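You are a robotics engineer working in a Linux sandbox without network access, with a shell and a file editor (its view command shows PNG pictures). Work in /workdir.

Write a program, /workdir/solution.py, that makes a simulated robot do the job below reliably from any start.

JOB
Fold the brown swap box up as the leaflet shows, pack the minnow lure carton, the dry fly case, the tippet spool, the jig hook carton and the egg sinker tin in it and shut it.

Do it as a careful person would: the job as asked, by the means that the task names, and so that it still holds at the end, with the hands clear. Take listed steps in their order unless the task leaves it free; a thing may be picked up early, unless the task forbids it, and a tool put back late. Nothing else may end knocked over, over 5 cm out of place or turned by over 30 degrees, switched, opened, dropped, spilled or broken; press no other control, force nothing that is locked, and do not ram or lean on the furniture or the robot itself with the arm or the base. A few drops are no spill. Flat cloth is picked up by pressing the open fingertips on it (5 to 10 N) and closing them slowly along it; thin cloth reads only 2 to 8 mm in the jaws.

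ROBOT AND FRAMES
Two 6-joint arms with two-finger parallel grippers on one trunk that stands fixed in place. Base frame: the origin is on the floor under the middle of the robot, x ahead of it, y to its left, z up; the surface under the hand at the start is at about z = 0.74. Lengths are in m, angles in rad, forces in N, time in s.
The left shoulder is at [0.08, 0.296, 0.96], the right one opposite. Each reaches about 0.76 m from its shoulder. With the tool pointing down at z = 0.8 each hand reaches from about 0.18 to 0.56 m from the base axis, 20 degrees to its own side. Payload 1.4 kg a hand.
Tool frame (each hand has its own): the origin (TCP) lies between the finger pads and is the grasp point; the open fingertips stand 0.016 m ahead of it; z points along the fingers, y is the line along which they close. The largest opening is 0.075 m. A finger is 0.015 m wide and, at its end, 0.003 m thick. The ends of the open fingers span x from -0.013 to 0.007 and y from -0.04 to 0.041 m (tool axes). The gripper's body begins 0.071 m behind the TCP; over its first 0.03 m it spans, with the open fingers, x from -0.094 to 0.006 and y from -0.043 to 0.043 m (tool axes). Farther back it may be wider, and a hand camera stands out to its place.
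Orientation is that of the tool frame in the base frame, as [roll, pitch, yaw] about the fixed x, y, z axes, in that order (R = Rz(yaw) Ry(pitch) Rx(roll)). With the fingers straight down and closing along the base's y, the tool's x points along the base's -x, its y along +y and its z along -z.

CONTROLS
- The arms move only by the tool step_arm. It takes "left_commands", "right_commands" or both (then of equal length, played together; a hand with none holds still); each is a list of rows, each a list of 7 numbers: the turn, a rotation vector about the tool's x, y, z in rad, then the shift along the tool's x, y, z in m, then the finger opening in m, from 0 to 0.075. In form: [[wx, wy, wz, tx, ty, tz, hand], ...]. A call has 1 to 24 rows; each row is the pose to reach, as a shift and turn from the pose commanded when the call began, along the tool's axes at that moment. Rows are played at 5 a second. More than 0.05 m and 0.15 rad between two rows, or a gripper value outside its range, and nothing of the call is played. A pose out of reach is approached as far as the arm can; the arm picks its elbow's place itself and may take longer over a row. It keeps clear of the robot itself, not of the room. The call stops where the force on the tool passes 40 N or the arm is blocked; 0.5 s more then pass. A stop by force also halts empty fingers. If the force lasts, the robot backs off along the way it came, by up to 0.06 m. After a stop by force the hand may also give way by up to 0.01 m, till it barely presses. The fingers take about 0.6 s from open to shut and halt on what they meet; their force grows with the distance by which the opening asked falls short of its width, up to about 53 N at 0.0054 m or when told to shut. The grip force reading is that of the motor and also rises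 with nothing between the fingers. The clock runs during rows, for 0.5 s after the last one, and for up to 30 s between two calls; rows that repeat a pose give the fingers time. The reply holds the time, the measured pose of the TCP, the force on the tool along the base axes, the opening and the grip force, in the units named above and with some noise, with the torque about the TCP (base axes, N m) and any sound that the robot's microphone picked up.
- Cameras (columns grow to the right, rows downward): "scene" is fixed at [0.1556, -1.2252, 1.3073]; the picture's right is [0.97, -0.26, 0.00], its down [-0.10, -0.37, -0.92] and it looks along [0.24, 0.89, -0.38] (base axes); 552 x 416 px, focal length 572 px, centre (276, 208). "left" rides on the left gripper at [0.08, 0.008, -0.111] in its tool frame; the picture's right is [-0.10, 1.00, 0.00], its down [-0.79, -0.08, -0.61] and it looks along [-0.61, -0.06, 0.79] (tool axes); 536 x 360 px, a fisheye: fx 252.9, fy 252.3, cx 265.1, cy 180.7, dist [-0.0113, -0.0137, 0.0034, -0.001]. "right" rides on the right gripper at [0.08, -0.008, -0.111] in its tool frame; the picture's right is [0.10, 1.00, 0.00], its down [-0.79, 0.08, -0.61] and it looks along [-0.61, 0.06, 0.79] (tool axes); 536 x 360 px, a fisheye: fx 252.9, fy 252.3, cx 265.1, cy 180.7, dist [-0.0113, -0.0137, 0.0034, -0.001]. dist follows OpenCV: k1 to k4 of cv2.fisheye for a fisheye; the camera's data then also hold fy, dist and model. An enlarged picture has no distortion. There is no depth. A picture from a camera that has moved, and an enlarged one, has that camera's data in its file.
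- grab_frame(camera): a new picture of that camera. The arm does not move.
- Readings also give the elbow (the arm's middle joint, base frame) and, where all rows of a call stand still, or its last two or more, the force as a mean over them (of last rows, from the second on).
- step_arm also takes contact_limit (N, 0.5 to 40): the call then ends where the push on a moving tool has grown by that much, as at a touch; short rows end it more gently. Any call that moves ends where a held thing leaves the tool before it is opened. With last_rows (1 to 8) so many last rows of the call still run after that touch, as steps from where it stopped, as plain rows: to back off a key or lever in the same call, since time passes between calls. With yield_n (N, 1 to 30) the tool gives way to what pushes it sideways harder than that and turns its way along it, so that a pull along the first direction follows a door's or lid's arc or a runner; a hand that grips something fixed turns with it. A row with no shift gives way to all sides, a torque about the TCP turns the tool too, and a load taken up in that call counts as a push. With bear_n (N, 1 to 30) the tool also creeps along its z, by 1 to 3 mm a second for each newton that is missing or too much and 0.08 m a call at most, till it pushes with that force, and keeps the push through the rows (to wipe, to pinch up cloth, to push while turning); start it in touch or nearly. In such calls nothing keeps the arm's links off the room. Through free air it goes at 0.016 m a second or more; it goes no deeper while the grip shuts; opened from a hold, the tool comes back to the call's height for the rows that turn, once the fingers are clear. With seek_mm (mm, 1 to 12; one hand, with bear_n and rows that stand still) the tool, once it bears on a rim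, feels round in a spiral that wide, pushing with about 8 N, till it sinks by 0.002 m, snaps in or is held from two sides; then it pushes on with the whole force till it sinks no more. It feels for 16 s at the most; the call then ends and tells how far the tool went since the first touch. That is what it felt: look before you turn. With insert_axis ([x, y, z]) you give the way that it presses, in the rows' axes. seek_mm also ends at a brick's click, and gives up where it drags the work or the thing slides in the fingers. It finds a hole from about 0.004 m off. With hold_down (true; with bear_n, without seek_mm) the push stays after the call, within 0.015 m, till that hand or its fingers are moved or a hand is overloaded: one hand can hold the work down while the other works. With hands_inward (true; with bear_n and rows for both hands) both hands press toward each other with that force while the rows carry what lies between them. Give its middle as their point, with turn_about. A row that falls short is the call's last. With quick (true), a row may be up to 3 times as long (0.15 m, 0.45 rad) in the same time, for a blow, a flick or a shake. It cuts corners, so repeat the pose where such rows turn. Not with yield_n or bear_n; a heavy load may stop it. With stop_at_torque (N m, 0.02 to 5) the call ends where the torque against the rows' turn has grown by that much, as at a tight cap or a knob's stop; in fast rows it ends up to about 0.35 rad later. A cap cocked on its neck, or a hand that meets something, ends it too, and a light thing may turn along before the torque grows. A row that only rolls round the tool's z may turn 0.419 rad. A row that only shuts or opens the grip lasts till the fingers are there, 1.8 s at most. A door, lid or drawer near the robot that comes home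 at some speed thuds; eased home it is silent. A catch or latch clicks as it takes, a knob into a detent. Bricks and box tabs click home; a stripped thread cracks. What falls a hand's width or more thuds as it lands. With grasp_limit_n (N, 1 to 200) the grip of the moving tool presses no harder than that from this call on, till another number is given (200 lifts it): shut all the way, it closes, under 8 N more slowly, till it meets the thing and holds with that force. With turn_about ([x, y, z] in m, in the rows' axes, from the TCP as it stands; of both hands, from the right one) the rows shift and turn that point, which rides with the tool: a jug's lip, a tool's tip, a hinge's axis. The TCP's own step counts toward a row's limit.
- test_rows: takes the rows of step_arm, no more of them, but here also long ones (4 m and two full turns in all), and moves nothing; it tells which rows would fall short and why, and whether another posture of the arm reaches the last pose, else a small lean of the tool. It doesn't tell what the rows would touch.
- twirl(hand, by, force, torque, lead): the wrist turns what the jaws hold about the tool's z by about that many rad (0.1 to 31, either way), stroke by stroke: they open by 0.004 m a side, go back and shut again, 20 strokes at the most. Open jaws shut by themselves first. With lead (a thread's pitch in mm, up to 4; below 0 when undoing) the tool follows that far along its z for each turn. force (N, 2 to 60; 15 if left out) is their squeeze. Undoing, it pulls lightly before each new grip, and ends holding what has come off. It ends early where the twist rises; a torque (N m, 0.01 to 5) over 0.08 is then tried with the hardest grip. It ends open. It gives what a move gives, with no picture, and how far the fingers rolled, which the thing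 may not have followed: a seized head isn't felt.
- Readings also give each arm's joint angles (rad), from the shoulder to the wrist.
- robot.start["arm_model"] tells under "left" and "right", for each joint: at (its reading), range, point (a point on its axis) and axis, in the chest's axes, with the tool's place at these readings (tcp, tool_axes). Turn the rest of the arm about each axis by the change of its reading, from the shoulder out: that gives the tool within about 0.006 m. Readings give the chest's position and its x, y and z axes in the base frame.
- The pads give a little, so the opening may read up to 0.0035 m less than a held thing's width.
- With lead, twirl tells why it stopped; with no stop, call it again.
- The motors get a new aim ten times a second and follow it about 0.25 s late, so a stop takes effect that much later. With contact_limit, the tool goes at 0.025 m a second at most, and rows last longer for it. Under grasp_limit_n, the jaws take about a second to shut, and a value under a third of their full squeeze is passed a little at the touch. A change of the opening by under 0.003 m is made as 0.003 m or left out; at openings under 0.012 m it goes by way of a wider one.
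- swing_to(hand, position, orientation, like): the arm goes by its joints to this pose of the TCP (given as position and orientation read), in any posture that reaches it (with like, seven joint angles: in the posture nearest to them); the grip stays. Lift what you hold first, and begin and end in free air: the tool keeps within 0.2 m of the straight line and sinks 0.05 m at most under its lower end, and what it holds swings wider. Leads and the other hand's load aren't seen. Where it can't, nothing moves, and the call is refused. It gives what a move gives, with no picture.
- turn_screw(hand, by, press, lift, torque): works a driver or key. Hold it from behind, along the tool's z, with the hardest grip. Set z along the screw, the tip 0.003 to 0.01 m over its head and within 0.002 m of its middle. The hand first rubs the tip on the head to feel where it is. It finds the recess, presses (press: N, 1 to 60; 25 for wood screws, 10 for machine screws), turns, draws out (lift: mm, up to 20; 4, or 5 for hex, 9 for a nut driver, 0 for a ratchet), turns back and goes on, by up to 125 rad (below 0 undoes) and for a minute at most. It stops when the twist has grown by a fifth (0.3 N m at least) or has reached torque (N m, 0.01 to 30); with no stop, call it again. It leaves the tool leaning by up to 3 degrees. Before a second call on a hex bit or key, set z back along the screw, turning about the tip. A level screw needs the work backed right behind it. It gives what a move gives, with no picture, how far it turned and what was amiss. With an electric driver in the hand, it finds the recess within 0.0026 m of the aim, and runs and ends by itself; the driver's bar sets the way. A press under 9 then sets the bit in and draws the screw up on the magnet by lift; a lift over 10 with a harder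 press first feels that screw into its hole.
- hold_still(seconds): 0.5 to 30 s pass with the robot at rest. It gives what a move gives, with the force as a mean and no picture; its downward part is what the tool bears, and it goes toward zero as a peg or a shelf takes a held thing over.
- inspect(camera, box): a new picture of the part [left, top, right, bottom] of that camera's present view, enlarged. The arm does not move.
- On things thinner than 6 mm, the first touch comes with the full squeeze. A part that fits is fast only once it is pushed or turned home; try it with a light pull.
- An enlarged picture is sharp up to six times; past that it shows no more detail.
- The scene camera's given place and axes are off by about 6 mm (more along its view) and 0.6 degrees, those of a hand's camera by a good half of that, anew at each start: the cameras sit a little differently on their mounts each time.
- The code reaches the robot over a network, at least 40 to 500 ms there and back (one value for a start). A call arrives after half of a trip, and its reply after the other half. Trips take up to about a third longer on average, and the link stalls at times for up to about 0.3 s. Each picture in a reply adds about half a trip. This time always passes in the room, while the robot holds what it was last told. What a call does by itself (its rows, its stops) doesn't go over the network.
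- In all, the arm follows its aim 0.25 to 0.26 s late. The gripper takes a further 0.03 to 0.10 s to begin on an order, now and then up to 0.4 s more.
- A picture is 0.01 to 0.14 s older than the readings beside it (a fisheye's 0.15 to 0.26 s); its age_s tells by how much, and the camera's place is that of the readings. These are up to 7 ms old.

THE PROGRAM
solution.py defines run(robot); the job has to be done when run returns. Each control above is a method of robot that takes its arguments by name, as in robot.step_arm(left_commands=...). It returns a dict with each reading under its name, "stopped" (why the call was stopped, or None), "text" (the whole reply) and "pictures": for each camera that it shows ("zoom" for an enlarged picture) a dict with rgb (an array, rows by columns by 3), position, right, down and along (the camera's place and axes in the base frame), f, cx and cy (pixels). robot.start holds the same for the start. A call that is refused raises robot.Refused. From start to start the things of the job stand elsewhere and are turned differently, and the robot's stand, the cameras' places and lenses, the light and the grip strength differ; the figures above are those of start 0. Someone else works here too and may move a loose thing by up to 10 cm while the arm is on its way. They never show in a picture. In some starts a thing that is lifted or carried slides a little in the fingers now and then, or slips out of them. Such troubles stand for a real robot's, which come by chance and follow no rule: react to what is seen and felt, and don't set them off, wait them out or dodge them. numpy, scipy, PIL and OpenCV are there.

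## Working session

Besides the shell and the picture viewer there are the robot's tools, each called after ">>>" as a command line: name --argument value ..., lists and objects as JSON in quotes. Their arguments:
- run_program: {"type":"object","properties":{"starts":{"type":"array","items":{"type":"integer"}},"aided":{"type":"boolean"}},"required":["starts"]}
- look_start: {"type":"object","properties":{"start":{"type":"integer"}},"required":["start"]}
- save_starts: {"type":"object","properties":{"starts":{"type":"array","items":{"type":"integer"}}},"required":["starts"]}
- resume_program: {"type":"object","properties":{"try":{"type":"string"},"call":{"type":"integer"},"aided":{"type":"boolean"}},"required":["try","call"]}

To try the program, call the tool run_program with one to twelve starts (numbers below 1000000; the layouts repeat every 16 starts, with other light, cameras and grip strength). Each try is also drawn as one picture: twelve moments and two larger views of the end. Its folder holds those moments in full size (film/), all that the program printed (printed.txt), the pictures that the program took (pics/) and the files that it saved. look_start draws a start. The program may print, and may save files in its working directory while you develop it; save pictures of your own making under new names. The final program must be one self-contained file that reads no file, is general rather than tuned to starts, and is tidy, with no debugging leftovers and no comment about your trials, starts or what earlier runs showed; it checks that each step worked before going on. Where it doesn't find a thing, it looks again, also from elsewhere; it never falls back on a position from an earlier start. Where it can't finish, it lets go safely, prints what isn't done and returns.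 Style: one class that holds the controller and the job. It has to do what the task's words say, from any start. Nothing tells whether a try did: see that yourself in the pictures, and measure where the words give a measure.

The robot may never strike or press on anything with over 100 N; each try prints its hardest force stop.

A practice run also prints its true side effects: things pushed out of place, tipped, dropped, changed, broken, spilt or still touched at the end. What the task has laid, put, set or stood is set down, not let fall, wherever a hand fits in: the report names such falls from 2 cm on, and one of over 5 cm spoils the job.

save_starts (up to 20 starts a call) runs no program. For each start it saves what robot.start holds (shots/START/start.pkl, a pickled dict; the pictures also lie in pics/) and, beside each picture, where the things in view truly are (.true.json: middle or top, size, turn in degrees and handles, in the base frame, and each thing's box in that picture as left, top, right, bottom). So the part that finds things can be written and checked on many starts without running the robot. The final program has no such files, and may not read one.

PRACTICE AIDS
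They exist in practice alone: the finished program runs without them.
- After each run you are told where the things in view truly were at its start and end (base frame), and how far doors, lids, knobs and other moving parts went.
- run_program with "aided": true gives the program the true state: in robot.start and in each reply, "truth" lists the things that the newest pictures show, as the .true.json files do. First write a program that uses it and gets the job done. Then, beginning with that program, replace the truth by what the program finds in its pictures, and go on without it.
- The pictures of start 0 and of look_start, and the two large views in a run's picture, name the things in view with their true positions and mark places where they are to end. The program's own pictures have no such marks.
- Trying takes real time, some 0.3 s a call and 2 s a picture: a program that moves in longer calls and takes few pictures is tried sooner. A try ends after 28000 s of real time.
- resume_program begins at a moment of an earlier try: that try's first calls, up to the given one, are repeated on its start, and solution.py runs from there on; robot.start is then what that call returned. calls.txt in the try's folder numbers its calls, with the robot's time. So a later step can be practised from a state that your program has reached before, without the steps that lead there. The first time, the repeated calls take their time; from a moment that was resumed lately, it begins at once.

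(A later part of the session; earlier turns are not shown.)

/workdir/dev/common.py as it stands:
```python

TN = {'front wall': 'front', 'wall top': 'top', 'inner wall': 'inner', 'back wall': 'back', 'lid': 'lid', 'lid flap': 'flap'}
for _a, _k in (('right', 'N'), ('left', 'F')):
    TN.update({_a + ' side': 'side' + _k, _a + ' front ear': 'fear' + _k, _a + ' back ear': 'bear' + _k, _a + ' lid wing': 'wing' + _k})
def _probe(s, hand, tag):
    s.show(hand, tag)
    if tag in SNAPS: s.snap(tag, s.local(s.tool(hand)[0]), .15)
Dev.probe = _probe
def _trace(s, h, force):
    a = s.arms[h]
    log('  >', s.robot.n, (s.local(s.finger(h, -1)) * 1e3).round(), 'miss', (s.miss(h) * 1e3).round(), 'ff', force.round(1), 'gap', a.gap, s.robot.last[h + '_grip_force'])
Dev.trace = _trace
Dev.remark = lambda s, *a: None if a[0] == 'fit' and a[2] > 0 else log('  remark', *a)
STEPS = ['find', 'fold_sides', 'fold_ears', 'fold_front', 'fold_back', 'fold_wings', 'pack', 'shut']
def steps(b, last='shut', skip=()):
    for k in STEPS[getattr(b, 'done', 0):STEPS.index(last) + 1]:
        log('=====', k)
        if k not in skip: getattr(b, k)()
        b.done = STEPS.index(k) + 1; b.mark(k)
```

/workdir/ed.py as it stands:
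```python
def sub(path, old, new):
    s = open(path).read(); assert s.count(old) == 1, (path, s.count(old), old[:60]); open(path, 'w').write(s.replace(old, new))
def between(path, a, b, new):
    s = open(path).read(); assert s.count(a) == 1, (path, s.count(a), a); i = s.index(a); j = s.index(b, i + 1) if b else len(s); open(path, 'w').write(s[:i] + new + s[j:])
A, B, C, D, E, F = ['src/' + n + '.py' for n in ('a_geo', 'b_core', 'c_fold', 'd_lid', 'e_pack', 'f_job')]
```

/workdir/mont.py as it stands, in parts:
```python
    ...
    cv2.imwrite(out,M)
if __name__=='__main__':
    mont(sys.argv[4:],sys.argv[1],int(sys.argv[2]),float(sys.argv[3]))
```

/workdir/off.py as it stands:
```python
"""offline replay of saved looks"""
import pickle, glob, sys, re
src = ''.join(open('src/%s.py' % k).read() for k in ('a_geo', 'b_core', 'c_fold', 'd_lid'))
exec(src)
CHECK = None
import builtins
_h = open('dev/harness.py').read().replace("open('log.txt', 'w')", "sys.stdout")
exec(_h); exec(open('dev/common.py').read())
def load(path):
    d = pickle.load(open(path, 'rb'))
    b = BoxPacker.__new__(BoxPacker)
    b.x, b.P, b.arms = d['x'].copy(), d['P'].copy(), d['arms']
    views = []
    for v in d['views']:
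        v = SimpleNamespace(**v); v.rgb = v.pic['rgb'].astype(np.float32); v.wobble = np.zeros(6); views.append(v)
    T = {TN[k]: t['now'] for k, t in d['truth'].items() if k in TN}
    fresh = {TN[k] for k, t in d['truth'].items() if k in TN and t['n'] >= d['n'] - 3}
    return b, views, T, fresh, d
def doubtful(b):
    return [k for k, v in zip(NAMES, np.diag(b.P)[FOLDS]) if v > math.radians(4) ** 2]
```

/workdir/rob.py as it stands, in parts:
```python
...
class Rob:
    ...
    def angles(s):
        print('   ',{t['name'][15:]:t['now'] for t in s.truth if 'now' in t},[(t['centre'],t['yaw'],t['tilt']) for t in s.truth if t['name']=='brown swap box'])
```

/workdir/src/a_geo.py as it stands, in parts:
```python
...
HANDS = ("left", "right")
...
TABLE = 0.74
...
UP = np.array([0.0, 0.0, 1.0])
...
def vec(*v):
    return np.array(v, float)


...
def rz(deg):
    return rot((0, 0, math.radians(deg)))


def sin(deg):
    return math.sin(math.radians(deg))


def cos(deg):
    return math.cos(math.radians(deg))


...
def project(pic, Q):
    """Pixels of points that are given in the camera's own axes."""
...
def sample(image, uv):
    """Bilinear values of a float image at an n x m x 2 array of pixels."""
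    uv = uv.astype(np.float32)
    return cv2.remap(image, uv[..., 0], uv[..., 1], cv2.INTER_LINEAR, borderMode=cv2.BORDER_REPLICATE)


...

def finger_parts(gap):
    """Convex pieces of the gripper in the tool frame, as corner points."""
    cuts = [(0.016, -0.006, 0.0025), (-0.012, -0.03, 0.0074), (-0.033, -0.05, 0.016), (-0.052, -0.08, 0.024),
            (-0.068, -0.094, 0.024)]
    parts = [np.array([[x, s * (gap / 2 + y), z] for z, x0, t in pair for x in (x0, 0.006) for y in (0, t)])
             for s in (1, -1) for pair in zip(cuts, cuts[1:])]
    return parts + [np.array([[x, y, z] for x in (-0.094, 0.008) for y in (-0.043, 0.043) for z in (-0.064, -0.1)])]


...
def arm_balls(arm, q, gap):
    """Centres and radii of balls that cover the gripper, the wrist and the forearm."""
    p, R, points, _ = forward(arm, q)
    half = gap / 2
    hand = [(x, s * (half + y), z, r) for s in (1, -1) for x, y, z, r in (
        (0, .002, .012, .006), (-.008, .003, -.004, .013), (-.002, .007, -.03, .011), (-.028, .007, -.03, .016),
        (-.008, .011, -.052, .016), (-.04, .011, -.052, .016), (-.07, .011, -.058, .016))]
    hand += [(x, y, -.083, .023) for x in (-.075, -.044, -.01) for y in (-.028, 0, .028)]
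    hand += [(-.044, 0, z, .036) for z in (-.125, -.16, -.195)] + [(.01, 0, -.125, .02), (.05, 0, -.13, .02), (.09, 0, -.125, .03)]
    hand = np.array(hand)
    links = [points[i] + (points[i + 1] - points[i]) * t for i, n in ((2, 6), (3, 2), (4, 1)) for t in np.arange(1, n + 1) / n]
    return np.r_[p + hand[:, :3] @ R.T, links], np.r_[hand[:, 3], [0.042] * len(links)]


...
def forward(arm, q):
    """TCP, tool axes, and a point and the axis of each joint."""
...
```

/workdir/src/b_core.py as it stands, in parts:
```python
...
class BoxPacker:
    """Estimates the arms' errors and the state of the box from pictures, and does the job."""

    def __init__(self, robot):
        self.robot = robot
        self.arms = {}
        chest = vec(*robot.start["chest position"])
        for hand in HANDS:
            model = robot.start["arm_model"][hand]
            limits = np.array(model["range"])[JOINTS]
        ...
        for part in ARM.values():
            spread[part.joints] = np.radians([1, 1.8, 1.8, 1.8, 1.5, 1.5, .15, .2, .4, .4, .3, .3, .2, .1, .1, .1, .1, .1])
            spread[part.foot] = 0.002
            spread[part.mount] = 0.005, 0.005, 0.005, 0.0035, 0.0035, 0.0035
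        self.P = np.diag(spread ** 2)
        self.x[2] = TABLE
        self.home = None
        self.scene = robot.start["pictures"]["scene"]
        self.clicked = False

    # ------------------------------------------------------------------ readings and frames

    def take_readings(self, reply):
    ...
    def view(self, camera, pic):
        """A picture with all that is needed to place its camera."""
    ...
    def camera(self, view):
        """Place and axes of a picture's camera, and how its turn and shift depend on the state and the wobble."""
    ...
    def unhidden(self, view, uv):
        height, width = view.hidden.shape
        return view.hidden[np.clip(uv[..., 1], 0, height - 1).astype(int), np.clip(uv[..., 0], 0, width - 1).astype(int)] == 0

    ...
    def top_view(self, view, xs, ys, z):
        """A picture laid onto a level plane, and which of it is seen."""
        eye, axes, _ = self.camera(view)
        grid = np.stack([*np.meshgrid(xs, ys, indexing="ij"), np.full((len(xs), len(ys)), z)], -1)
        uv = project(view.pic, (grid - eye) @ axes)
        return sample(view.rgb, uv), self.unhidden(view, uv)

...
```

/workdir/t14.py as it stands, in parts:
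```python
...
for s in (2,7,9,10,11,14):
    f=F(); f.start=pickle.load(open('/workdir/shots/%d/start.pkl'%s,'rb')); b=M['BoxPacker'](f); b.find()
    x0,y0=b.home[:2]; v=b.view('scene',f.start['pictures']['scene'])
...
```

View /workdir/v/a.jpg

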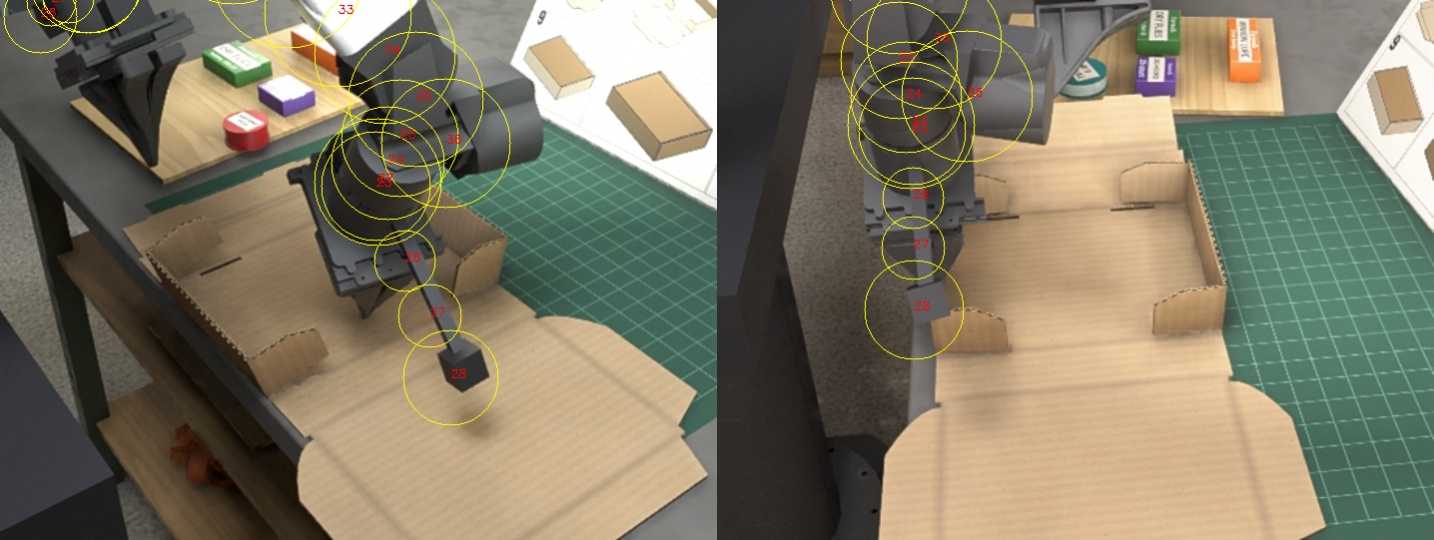

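```bash
cd /workdir && cat > /tmp/e.py <<'EOF'
from ed import *
sub(A, "    p, R, points, _ = forward(arm, q)\n    half = gap / 2", "    p, R, points, joints = forward(arm, q)\n    half = gap / 2")
sub(A, "    return np.r_[p + hand[:, :3] @ R.T, links]", "    links.append(points[4] + 0.032 * np.sign((points[4] - points[3]) @ joints[4]) * joints[4])\n    return np.r_[p + hand[:, :3] @ R.T, links]")
EOF
PYTHONPATH=. python3 /tmp/e.py; ls shots/7 shots/7/pics; python3 - <<'EOF'
import json, cv2, numpy as np, glob
t = json.load(open('/workdir/shots/7/pics/000_scene.true.json')); print(type(t), list(t)[:5])
th = t['things'] if 'things' in t else t
for x in th:
    if 'swap box' not in x['name']: print(str(x)[:230])
EOF
```

```text
shots/7:
pics
start.pkl

shots/7/pics:
000_left.json
000_left.png
000_left.true.json
000_right.json
000_right.png
000_right.true.json
000_scene.json
000_scene.png
000_scene.true.json
<class 'dict'> ['time_s', 'things']
{'name': 'minnow lure carton', 'centre': [0.454, 0.071, 0.76], 'size': [0.09, 0.03, 0.024], 'yaw': -95.0, 'tilt': 0, 'foot_top_z': [0.748, 0.772], 'box': [62, 271, 122, 313]}
{'name': 'dry fly case', 'centre': [0.372, 0.118, 0.757], 'size': [0.066, 0.044, 0.018], 'yaw': -95.0, 'tilt': 0, 'foot_top_z': [0.748, 0.766], 'box': [101, 295, 160, 333]}
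{'name': 'tippet spool', 'centre': [0.208, 0.151, 0.756], 'size': [0.05, 0.05, 0.018], 'yaw': -29.0, 'tilt': 16, 'foot_top_z': [0.738, 0.773], 'box': [226, 321, 244, 346]}
{'name': 'jig hook carton', 'centre': [0.365, 0.027, 0.757], 'size': [0.046, 0.038, 0.018], 'yaw': -95.0, 'tilt': 0, 'foot_top_z': [0.748, 0.766], 'box': [148, 274, 188, 300]}
{'name': 'egg sinker tin', 'centre': [0.294, -0.01, 0.758], 'size': [0.042, 0.042, 0.02], 'yaw': 167.0, 'tilt': 0, 'foot_top_z': [0.748, 0.768], 'box': [209, 269, 239, 293]}
{'name': 'swap goods board', 'centre': [0.349, 0.08, 0.744], 'size': [0.19, 0.28, 0.008], 'yaw': -95.0, 'tilt': 0, 'foot_top_z': [0.74, 0.748], 'box': [24, 274, 263, 363]}
```

```bash
cd /workdir && cat > t22.py <<'EOF'
import json, cv2, numpy as np
names = ['minnow', 'dry fly', 'tippet', 'jig', 'egg']; H0 = [20, 120, 185, 262, 357]
rows = {n: [] for n in names + ['mat', 'wood']}; tiles = []
for s in range(16):
    row = []
    for cam in ('scene', 'left'):
        im = cv2.imread('shots/%d/pics/000_%s.png' % (s, cam)); th = json.load(open('shots/%d/pics/000_%s.true.json' % (s, cam)))['things']
        hsv = cv2.cvtColor(im.astype(np.float32) / 255, cv2.COLOR_BGR2HSV)
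        for n, h0 in zip(names, H0):
            t = [x for x in th if x['name'].startswith(n)]
            tile = np.zeros((64, 64, 3), np.uint8)
            if t:
                l, u, r, d = t[0]['box']; p = hsv[max(u,0):d, max(l,0):r].reshape(-1, 3)
                dh = (p[:, 0] - h0 + 180) % 360 - 180
                m = (np.abs(dh) < (8 if h0 == 20 else 14 if h0 == 357 else 30)) & (p[:, 1] > (.55 if h0 == 20 else .3)) & (p[:, 2] > .12)
                if m.sum() > 30: rows[n].append((h0 + np.median(dh[m]), np.median(p[m, 1]), np.median(p[m, 2])))
                c = ((l + r) / 2, (u + d) / 2); w = int(max(r - l, d - u) * 1.3) + 2
                tile = cv2.resize(cv2.getRectSubPix(im, (w, w), c), (64, 64))
            row.append(tile)
        if cam == 'scene':
            p = hsv.reshape(-1, 3); m = (np.abs(p[:, 0] - 160) < 30) & (p[:, 1] > .3); rows['mat'].append(np.median(p[m], 0))
        t = [x for x in th if 'board' in x['name']]
        if t:
            l, u, r, d = t[0]['box']; p = hsv[max(u,0):d, max(l,0):r].reshape(-1, 3); m = (np.abs(p[:, 0] - 38) < 12) & (p[:, 1] > .15); rows['wood'].append(np.median(p[m], 0))
    tiles.append(np.hstack(row))
for n, r in rows.items(): r = np.array(r); print(n, len(r), np.percentile(r, [0, 50, 100], axis=0).T.round(2).tolist())
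cv2.imwrite('v/a.jpg', np.hstack([np.vstack(tiles[:8]), np.vstack(tiles[8:])]))
EOF
python3 t22.py
```

```text
minnow 32 [[18.84, 22.33, 24.89], [0.68, 0.79, 0.86], [0.45, 0.69, 0.88]]
dry fly 32 [[94.84, 108.36, 131.42], [0.36, 0.43, 0.48], [0.23, 0.44, 0.79]]
tippet 24 [[170.36, 177.83, 191.64], [0.35, 0.46, 0.58], [0.42, 0.61, 0.86]]
jig 28 [[250.17, 266.13, 276.92], [0.33, 0.41, 0.49], [0.32, 0.56, 0.89]]
egg 32 [[355.14, 361.22, 368.28], [0.45, 0.69, 0.79], [0.33, 0.58, 0.95]]
mat 16 [[142.94, 154.05, 173.68], [0.31, 0.33, 0.42], [0.28, 0.4, 0.47]]
wood 24 [[31.85, 37.67, 41.92], [0.25, 0.35, 0.44], [0.62, 0.86, 0.99]]
```

View /workdir/v/a.jpg

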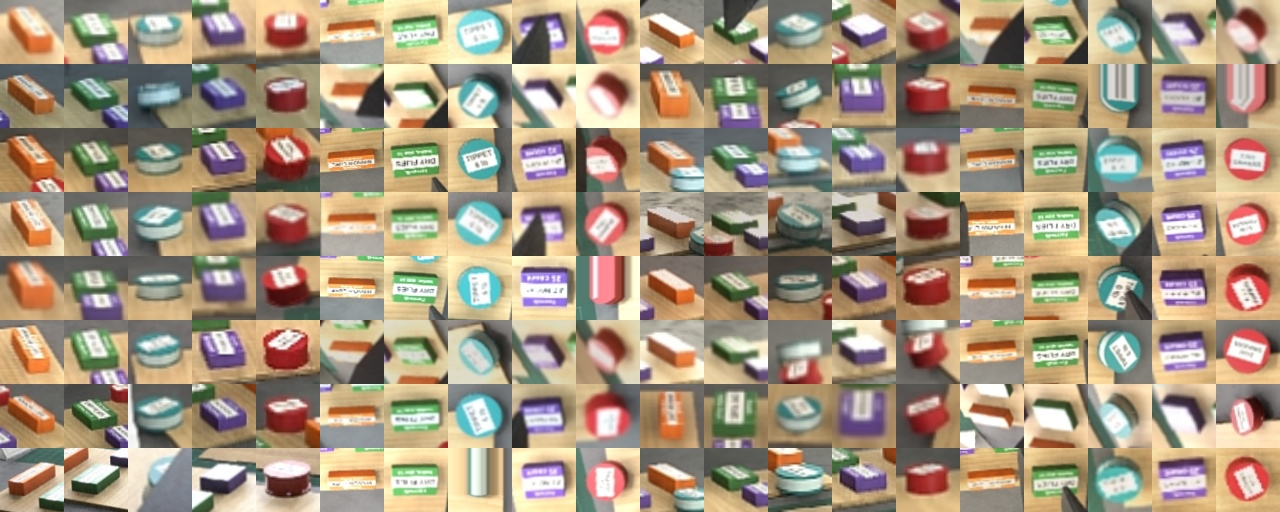

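```bash
cd /workdir && cat > /tmp/e.py <<'EOF'
from ed import *
sub(A, "def finger_parts(gap):", '''def good(width, length, height, hue, hue_spread, saturation, slot):
    """A thing to pack: its size (round if as long as wide), colour, place in the box, and points and normals of its outline."""
    turn = np.linspace(0, 2 * np.pi, 40, endpoint=False) + np.pi / 40
    normals = rim = np.c_[np.cos(turn), np.sin(turn), 0 * turn]
    if width != length:
        rim = normals / np.abs(normals).max(1, keepdims=True)
        normals = np.trunc(rim)
    return SimpleNamespace(width=width, length=length, height=height, round=width == length, hue=hue, hue_spread=hue_spread,
                           saturation=saturation, slot=vec(*slot), rim=rim * (width / 2, length / 2, 0), normals=normals)


GOODS = {"minnow lure carton": good(0.03, 0.09, 0.024, 21, 8, 0.6, (0.063, 0.004)),
         "dry fly case": good(0.044, 0.066, 0.018, 110, 30, 0.25, (0.01, 0.022)),
         "tippet spool": good(0.05, 0.05, 0.018, 186, 21, 0.22, (-0.053, -0.034)),
         "jig hook carton": good(0.038, 0.046, 0.018, 265, 30, 0.22, (-0.053, 0.027)),
         "egg sinker tin": good(0.042, 0.042, 0.02, 357, 14, 0.35, (0.01, -0.042))}


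def outside(thing, place, points):
    """How far points lie outside the outline of a thing that stands at a place (x, y, yaw), seen from above."""
    offset = np.abs((points[..., :2] - place[:2]) @ rz(place[2])[:2, :2])
    if thing.round:
        return np.linalg.norm(offset, axis=-1) - thing.width / 2
    return (offset - (thing.width / 2, thing.length / 2)).max(-1)


def likeness(rgb, thing):
    """How much each pixel looks like a thing's colour, and like its label or glare on it."""
    hue, saturation, value = np.moveaxis(cv2.cvtColor(cv2.GaussianBlur(rgb, (0, 0), 0.8) / 255, cv2.COLOR_RGB2HSV), 2, 0)
    colour = np.clip(2.5 - 2 * np.abs((hue - thing.hue + 180) % 360 - 180) / thing.hue_spread, 0, 1)
    colour *= np.clip((saturation - thing.saturation) / 0.15 + 0.5, 0, 1) * np.clip(value / 0.06 - 1.5, 0, 1)
    white = np.clip((0.24 - saturation) / 0.14, 0, 1) * np.clip((value / np.percentile(value, 90) - 0.65) / 0.25, 0, 1)
    return np.stack([colour, white], 2).astype(np.float32)


def finger_parts(gap):''')
sub(B, "        self.clicked = False\n\n", "        self.clicked = False\n        self.goods = {}\n\n")
open(E, 'w').write('''
    # ------------------------------------------------------------------ finding the goods

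    def resemblance(self, view, image, thing, places, band):
        """How well a thing would explain a picture at each of some places: its outline, its colour and its label."""
        def seen(points):
            uv = project(view.pic, (points - eye) @ axes)
            return sample(image, uv) * self.unhidden(view, uv)[..., None]

        eye, axes, _ = self.camera(view)
        turns = Rotation.from_euler("z", places[:, 2:], degrees=True).as_matrix().transpose(0, 2, 1)
        middle = np.c_[places[:, :2], np.full(len(places), TABLE + 0.006)][:, None]
        rim, normals = thing.rim @ turns, thing.normals @ turns
        far = (((eye - middle - rim) * normals).sum(2) < 0)[..., None]
        edge, across = middle + rim + far * thing.height * UP, band * (normals + (far - 0.5) * UP)
        inner, outer = seen(edge - across), seen(edge + across)
        weights = np.where(far, (1, 0.8), (1, 0.5))
        outline = ((inner * weights).max(2) - (outer * weights).max(2)).mean(1)
        colour = np.minimum(inner[..., 0].mean(1) / 0.3, 1) - 2 * seen(edge + 0.008 * normals)[..., 0].mean(1)
        label = seen(middle + rim[:, ::2] * np.resize((0.15, 0.4), 20)[:, None] + thing.height * UP)[..., 1].mean(1)
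        return 0.6 * outline + 0.2 * colour + 0.2 * np.minimum(label / 0.4, 1)

    def spot(self, view, name):
        """The place (x, y, yaw) at which a picture shows a thing best, and how well."""
        def best(place, shift, turn, band):
            shifts, turns = np.linspace(-shift, shift, 13), [0] if thing.round else np.linspace(-turn, turn, 13)
            places = place + np.stack(np.meshgrid(shifts, shifts, turns), -1).reshape(-1, 3)
            scores = self.resemblance(view, image, thing, places, band)
            return scores.max(), places[scores.argmax()]

        thing, (x0, y0, _) = GOODS[name], self.home
        image, xs, ys = likeness(view.rgb, thing), np.arange(x0 - 0.21, x0 + 0.27, 0.004), np.arange(y0 - 0.2, y0 + 0.56, 0.004)
        top, seen = self.top_view(view, xs, ys, TABLE + 0.018)
        colour = likeness(top, thing)[..., 0] * seen
        blobs = cv2.GaussianBlur(colour, (0, 0), 4) - 1.5 * cv2.GaussianBlur(colour, (0, 0), 12)
        peaks = sorted(map(tuple, np.argwhere(blobs == ndimage.maximum_filter(blobs, 9))), key=lambda cell: -blobs[cell])
        found = [best(best(vec(xs[i], ys[j], 0), 0.03, 90, 0.004)[1], 0.005, 12, 0.0018) for i, j in peaks[:3] if blobs[i, j] > 0.02]
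        return max(found, key=lambda one: one[0], default=(0, None))
''')
EOF
PYTHONPATH=. python3 /tmp/e.py; sed -i "s/'c_fold', 'd_lid'))/'c_fold', 'd_lid', 'e_pack'))/" off.py
cat > t23.py <<'EOF'
from off import *
import json
from multiprocessing import Pool
def tile(b, view, name, sc, pl, n=80):
    if pl is None: return np.zeros((n, n, 3), np.uint8)
    t = GOODS[name]; eye, ax, _ = b.camera(view)
    uv = np.concatenate([project(view.pic, (t.rim @ rz(pl[2]).T + (*pl[:2], TABLE + .006 + h) - eye) @ ax) for h in (0, t.height)])
    c = (uv.max(0) + uv.min(0)) / 2; k = n / (np.ptp(uv, axis=0).max() * 1.4)
    im = cv2.warpAffine(view.pic['rgb'][:, :, ::-1], np.array([[k, 0, n / 2 - k * c[0]], [0, k, n / 2 - k * c[1]]]), (n, n))
    cv2.polylines(im, [cv2.convexHull(((uv - c) * k + n / 2).round().astype(np.int32))], True, (255, 0, 0), 1)
    cv2.putText(im, '%.0f' % (sc * 100), (1, 11), 0, .4, (0, 0, 255) if sc < .5 else (0, 0, 0), 1)
    return im
def one(s):
    st = pickle.load(open('shots/%d/start.pkl' % s, 'rb'))
    b = BoxPacker(SimpleNamespace(start=st)); T = {}
    for cam in ('scene', 'left', 'right'): T.update({t['name']: t for t in json.load(open('shots/%d/pics/000_%s.true.json' % (s, cam)))['things']})
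    b.home = vec(*T['brown swap box']['centre']); row = []; txt = ''
    for cam in ('scene', 'left'):
        v = b.view(cam, st['pictures'][cam])
        for name in GOODS:
            sc, pl = b.spot(v, name); row.append(tile(b, v, name, sc, pl))
            if pl is not None and name in T and sc > .3 and np.linalg.norm(pl[:2] - T[name]['centre'][:2]) > .05: txt += '%d %s %s %.2f; ' % (s, cam, name[:6], sc)
    return np.hstack(row), txt
if __name__ == '__main__':
    cv2.setNumThreads(1)
    with Pool(2) as p: tiles, txt = zip(*p.map(one, range(16)))
    print(''.join(txt)); cv2.imwrite('v/a.jpg', np.hstack([np.vstack(tiles[:8]), np.vstack(tiles[8:])]))
EOF
export OMP_NUM_THREADS=1 OPENBLAS_NUM_THREADS=1; time python3 t23.py
```

```text
1 scene tippet 0.43; 1 left minnow 0.40; 4 scene minnow 0.65; 4 scene dry fl 0.63; 4 scene tippet 0.37; 4 scene jig ho 0.72; 4 left egg si 0.35; 5 left minnow 0.51; 7 scene tippet 0.38; 7 scene egg si 0.77; 9 scene minnow 0.56; 9 scene dry fl 0.65; 9 scene tippet 0.37; 10 scene tippet 0.42; 13 scene dry fl 0.55; 13 scene jig ho 0.61; 14 left tippet 0.33; 
real	0m7.366s
user	0m11.481s
sys	0m2.390s
```

View /workdir/v/a.jpg

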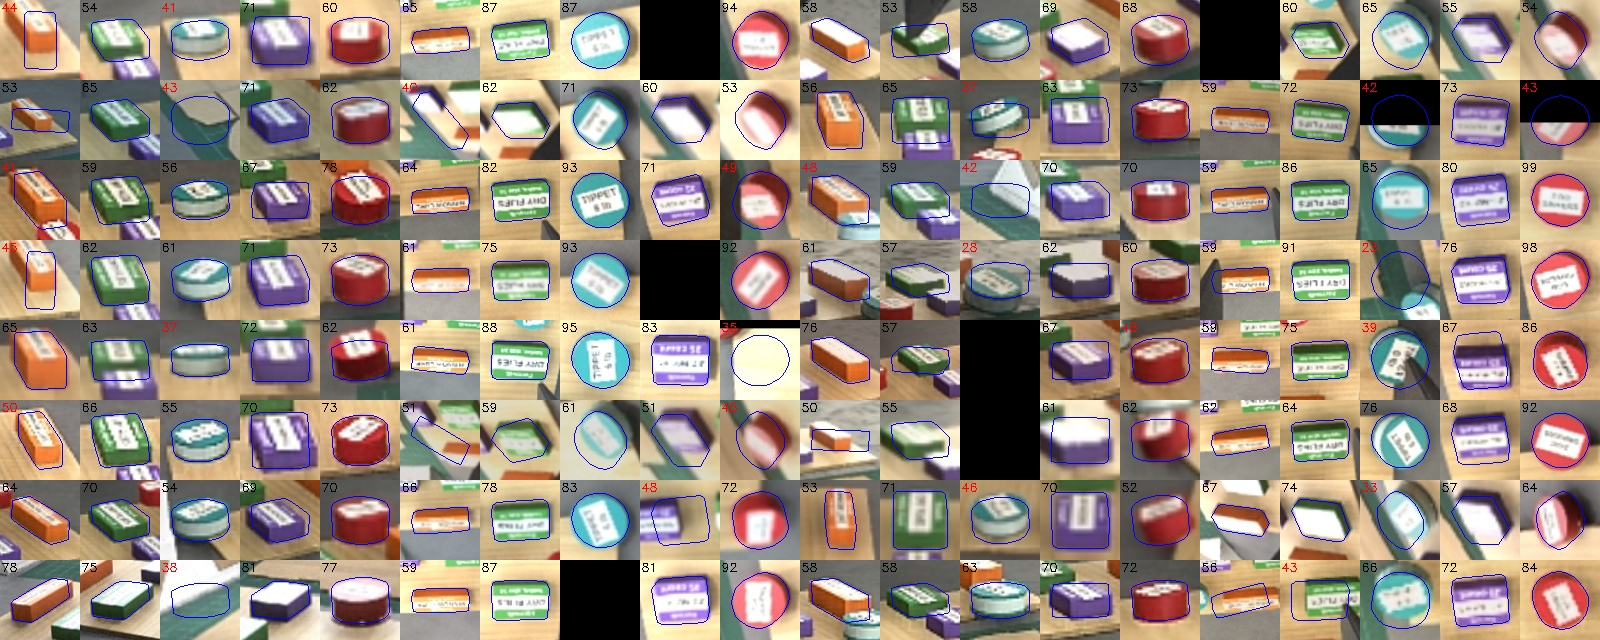

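```bash
cd /workdir && python3 rc.py 052 7 396 400 left | cut -c1-150;  python3 rc.py 052 7 437 442 left | cut -c1-150; python3 rc.py 052 14 339 344 left | cut -c1-150; python3 - <<'EOF'
import pickle, numpy as np
np.set_printoptions(suppress=True, linewidth=200)
R = pickle.load(open('/workdir/runs/052_start7/recs.pkl', 'rb'))
for r in R:
    if r[0] == 'left' and r[5] in (397, 398, 438, 439): print(r[5], r[1].round(2), r[2].round(2))
st = pickle.load(open('/workdir/shots/7/start.pkl', 'rb')); print(st['arm_model']['left']['range'])
EOF
grep -h "TEXT" runs/052_start7/log.txt | cut -c1-150 | tail -4
```

```text
396 tip [ 258.7 -126.5   18.3] cmd- [ 5. -7.  3.] z [ 0.12 -0.47 -0.87] yz 9.6 dq [ -4.  -7.  20. -61.  -0.  -8.] F [0.6 0.3 2.1] ff [0. 0. 0.] gap 0.
397 tip [ 325.5 -142.2   17. ] cmd- [  1. -12.  10.] z [-0.03 -0.47 -0.88] yz -0.6 dq [  0. -16.   5. -41. -32.   5.] F [-2.8  5.8  2.1] ff [-1.  -0.6
398 tip [ 311.6 -169.5   12.3] cmd- [ -7. -12.   9.] z [-0.19 -0.44 -0.88] yz -11.2 dq [ 12. -21.  18. -37. -35.  11.] F [-4.6  8.7  0. ] ff [-1.  -0.
399 tip [ 311.6 -169.5   12.3] cmd- [ -7. -12.   9.] z [-0.19 -0.44 -0.88] yz -11.2 dq [ 12. -21.  18. -37. -35.  11.] F [-2.6  6.6  0.8] ff [-1.  -0.
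437 tip [ 530.5 -168.6   13. ] cmd- [ 6. -8. 11.] z [ 0.35 -0.67 -0.65] yz -38.3 dq [ -3.   1.  -2. -55. -24.  23.] F [ 2.1 -2.4 -0.6] ff [0. 0. 0.] g
438 tip [ 443.3 -160.6    8.6] cmd- [  3. -14.  18.] z [ 0.35 -0.67 -0.66] yz -38.1 dq [  9. -12.  -9. -39. -14.  23.] F [ 2.3 -0.4 -1. ] ff [ 0.8 -0.
439 tip [ 457.3 -189.     6.4] cmd- [  2. -16.  17.] z [ 0.37 -0.65 -0.66] yz -37.1 dq [ 12.  -9.  -5. -54. -10.  26.] F [-5.2  7.   1.9] ff [ 0.8 -0.
440 tip [ 457.3 -189.     6.4] cmd- [  2. -16.  17.] z [ 0.37 -0.65 -0.66] yz -37.1 dq [ 12.  -9.  -5. -54. -10.  26.] F [-3.1  5.   2.3] ff [ 0.8 -0.
442 tip [ 449.1 -152.6   74.6] cmd- [ 7. -8. 33.] z [ 0.34 -0.66 -0.67] yz -37.8 dq [ -3. -49.   8. -40. -19.  12.] F [-0.4  0.4 -3.6] ff [0. 0. 0.] g
339 tip [ 542.9 -208.4   34.9] cmd- [ -1.   3. -16.] z [ 0.48 -0.64 -0.6 ] yz -40.7 dq [-1. 28. -3. -8.  6.  6.] F [ 3.5 -4.8  0.5] ff [0. 0. 0.] gap 
340 tip [ 453.4 -193.6   19.1] cmd- [ -5. -10.  15.] z [ 0.46 -0.64 -0.62] yz -40.2 dq [ 15. -27.  11. -14.  -4.  12.] F [ 9.  -5.1 -4.6] ff [ 0.9 -0.
341 tip [ 462.9 -239.9   25.9] cmd- [-0. -1. -5.] z [ 0.47 -0.64 -0.61] yz -40.6 dq [  5.  14. -10.   1.  16.   4.] F [-6.1  5.9  2.4] ff [ 0.9 -0.7 -
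342 tip [ 463.  -240.1   25.3] cmd- [-0. -1. -4.] z [ 0.47 -0.64 -0.61] yz -40.6 dq [ 5. 11. -5. -3. 16.  4.] F [-3.3  4.4  2. ] ff [ 0.9 -0.7 -0.2] g
344 tip [ 451.7 -195.4   88.7] cmd- [ 2. -3. 16.] z [ 0.46 -0.64 -0.62] yz -40.0 dq [  0. -22. -14.  17.  -2.  -1.] F [ 2.7 -3.1 -3.5] ff [0. 0. 0.] g
397 [ 0.97  0.87  1.42  0.4   1.22 -0.55] [ 0.96  0.89  1.41  0.44  1.25 -0.56]
398 [ 0.99  1.07  1.04  0.7   1.1  -0.49] [ 0.97  1.09  1.02  0.74  1.13 -0.5 ]
438 [ 0.76  1.    1.49 -0.23  1.28  0.78] [ 0.75  1.01  1.49 -0.19  1.29  0.75]
439 [ 0.79  1.09  1.29 -0.14  1.33  0.8 ] [ 0.78  1.1   1.3  -0.09  1.34  0.78]
[[-2.58309, 3.01942], [-1.53589, 2.05949], [0.0, 0.0], [0.03491, 3.05433], [-1.53589, 1.53589], [0.03491, 3.10669], [-2.05949, 2.05949]]
# 334 TEXT ['the right forearm leant on something, up to 14 N']
```

```bash
cd /workdir && cat > t24.py <<'EOF'
from off import *
W, H = 260, 130; rows = []
for s in sys.argv[2:]:
    R = pickle.load(open('runs/%s_start%s/recs.pkl' % (sys.argv[1], s), 'rb'))
    for h in HANDS:
        rs = [r for r in R if r[0] == h]; row = []
        q = np.array([r[2] for r in rs]); dq = np.array([r[1] - r[2] for r in rs]); free = np.array([not r[7].any() for r in rs])
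        mv = np.diff(q, axis=0, prepend=q[:1])
        for j in range(6):
            im = np.full((H, W, 3), 255, np.uint8); im[H // 2] = 128; im[[H // 2 - 20, H // 2 + 20]] = 220; im[:, 0] = im[0] = 0
            for i in np.flatnonzero(free & (np.abs(mv[:, j]) > .01)):
                cv2.circle(im, (int(W * (q[i, j] - q[:, j].min()) / np.ptp(q[:, j])), int(H / 2 - dq[i, j] * 1000)), 1, (0, 0, 255) if mv[i, j] > 0 else (255, 0, 0), -1)
            cv2.putText(im, '%s %s j%d %.1f..%.1f' % (s, h[0], j, q[:, j].min(), q[:, j].max()), (3, 11), 0, .38, (0, 0, 0)); row.append(im)
        rows.append(np.hstack(row))
cv2.imwrite('v/a.png', np.vstack(rows))
EOF
python3 t24.py 052 7 14 8
```

```text
(no output)
```

View /workdir/v/a.png

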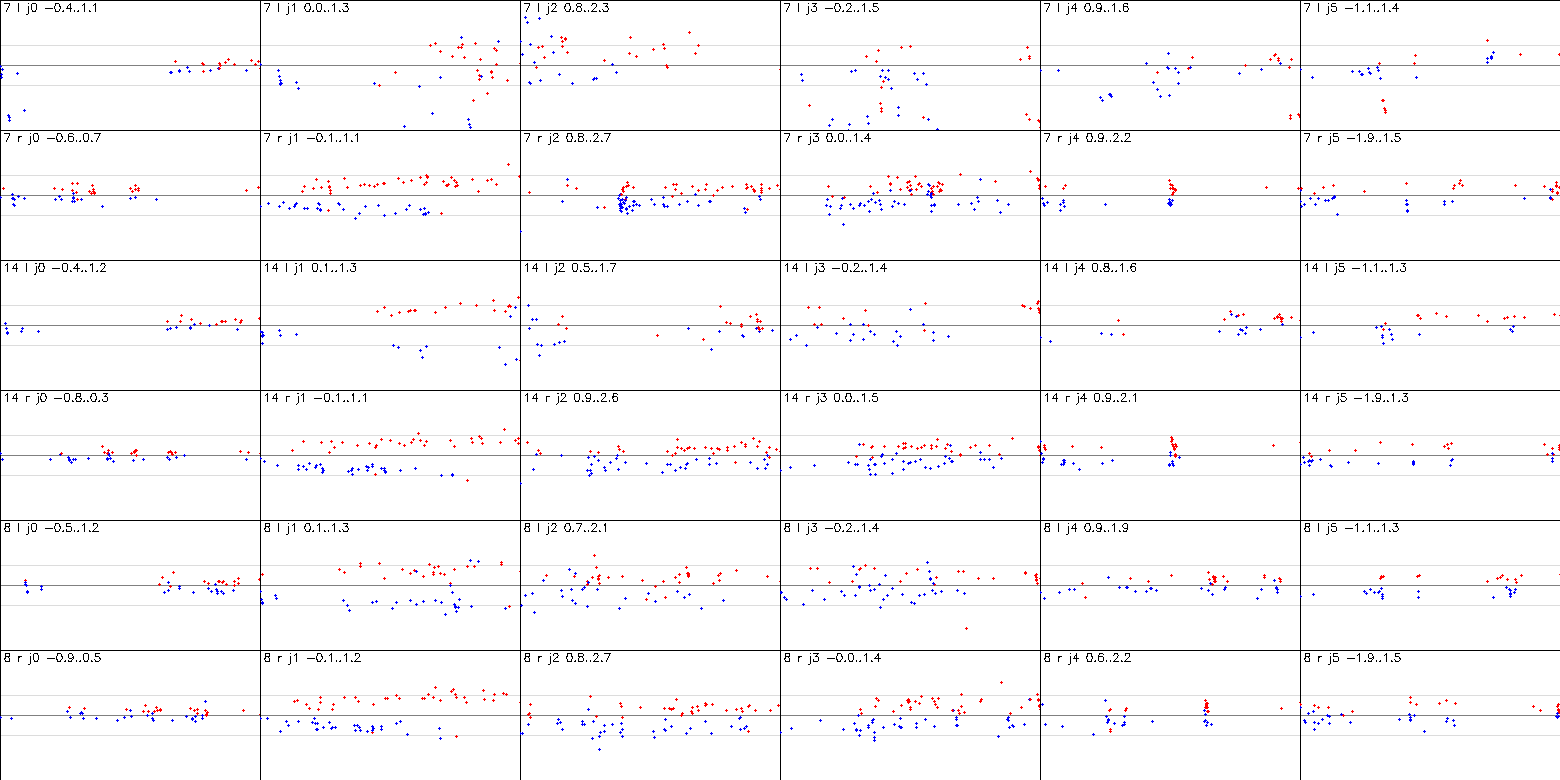

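```bash
cd /workdir && python3 rc.py 052 7 333 343 left | cut -c1-150 | sed -n '1,3p;6,8p'; python3 rc.py 052 15 338 341 right | cut -c1-150; grep -n "^33[45]" runs/052_start7/calls.txt | cut -c1-200; grep -h "STOP" runs/05*/log.txt | sed 's/.*: the/the/; s/#.*STOP//' | cut -c1-40 | sort | uniq -c
```

```text
333 tip [ 393.3 -189.9   -9.5] cmd- [ -87.  142. -135.] z [ 0.05 -0.54 -0.84] yz -1.2 dq [ -7. 210. 112. 244.  84.  -2.] F [-2.  -0.3 28.8] ff [  0.  
334 tip [ 398.1 -200.4    7.2] cmd- [ -92.  153. -152.] z [ 0.07 -0.58 -0.81] yz -0.2 dq [ -7. 240.  98. 284.  98.  -5.] F [-6.2  7.5  2.9] ff [  0.  
335 tip [ 398.5 -198.1    6.1] cmd- [ 1. -1.  1.] z [ 0.07 -0.58 -0.82] yz -0.3 dq [ 0.  0.  0. -6. -2.  0.] F [-6.6  9.   2.4] ff [0. 0. 0.] gap 0.0
341 tip [340.9 377.6 240.3] cmd- [ -5.   4. -11.] z [ 0.02  0.04 -1.  ] yz 2.6 dq [-45. -23.  68. -50. -51. -36.] F [2.8 0.6 0.7] ff [0. 0. 0.] gap 0.
342 tip [299.5 394.9 255.6] cmd- [ -5.   6. -14.] z [-0.03  0.05 -1.  ] yz 3.1 dq [-55. -18.  71. -56. -49. -47.] F [2.9 0.6 1.8] ff [0. 0. 0.] gap 0.
343 tip [299.5 394.9 255.6] cmd- [ -5.   6. -14.] z [-0.03  0.05 -1.  ] yz 3.1 dq [-55. -18.  71. -56. -49. -47.] F [2.1 0.  1.4] ff [0. 0. 0.] gap 0.
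338 tip [ 292.9 -116.1   11.1] cmd- [-41. -42. -32.] z [-0.    0.58 -0.81] yz 0.7 dq [  3.  72.  41.  85. 116.  -4.] F [-0.4 -0.5 18.7] ff [  0.   0. 
339 tip [ 295.4 -113.1   14.2] cmd- [-44. -46. -35.] z [ 0.01  0.59 -0.8 ] yz 0.3 dq [  4.  79.  41.  95. 127.  -9.] F [ 0.1  1.  -0.3] ff [  0.   0. 
340 tip [ 294.5 -113.9   13.6] cmd- [0. 1. 0.] z [ 0.    0.59 -0.81] yz 0.4 dq [ 0.  0.  0. -2. -4.  0.] F [ 0.1 -0.3  0.6] ff [0. 0. 0.] gap 0.0022
341 tip [ 294.6 -113.8   13.6] cmd- [0. 0. 0.] z [ 0.    0.59 -0.81] yz 0.4 dq [0. 0. 0. 0. 0. 0.] F [ 0.2  0.5 -0.3] ff [0. 0. 0.] gap 0.0022
334:334 513.1 s step_arm
335:335 528.7 s hold_still
      1 the arm was blocked; the commanded pose 
      2 the force on the tool passed its limit a
      6 the held thing left the tool; the comman
```

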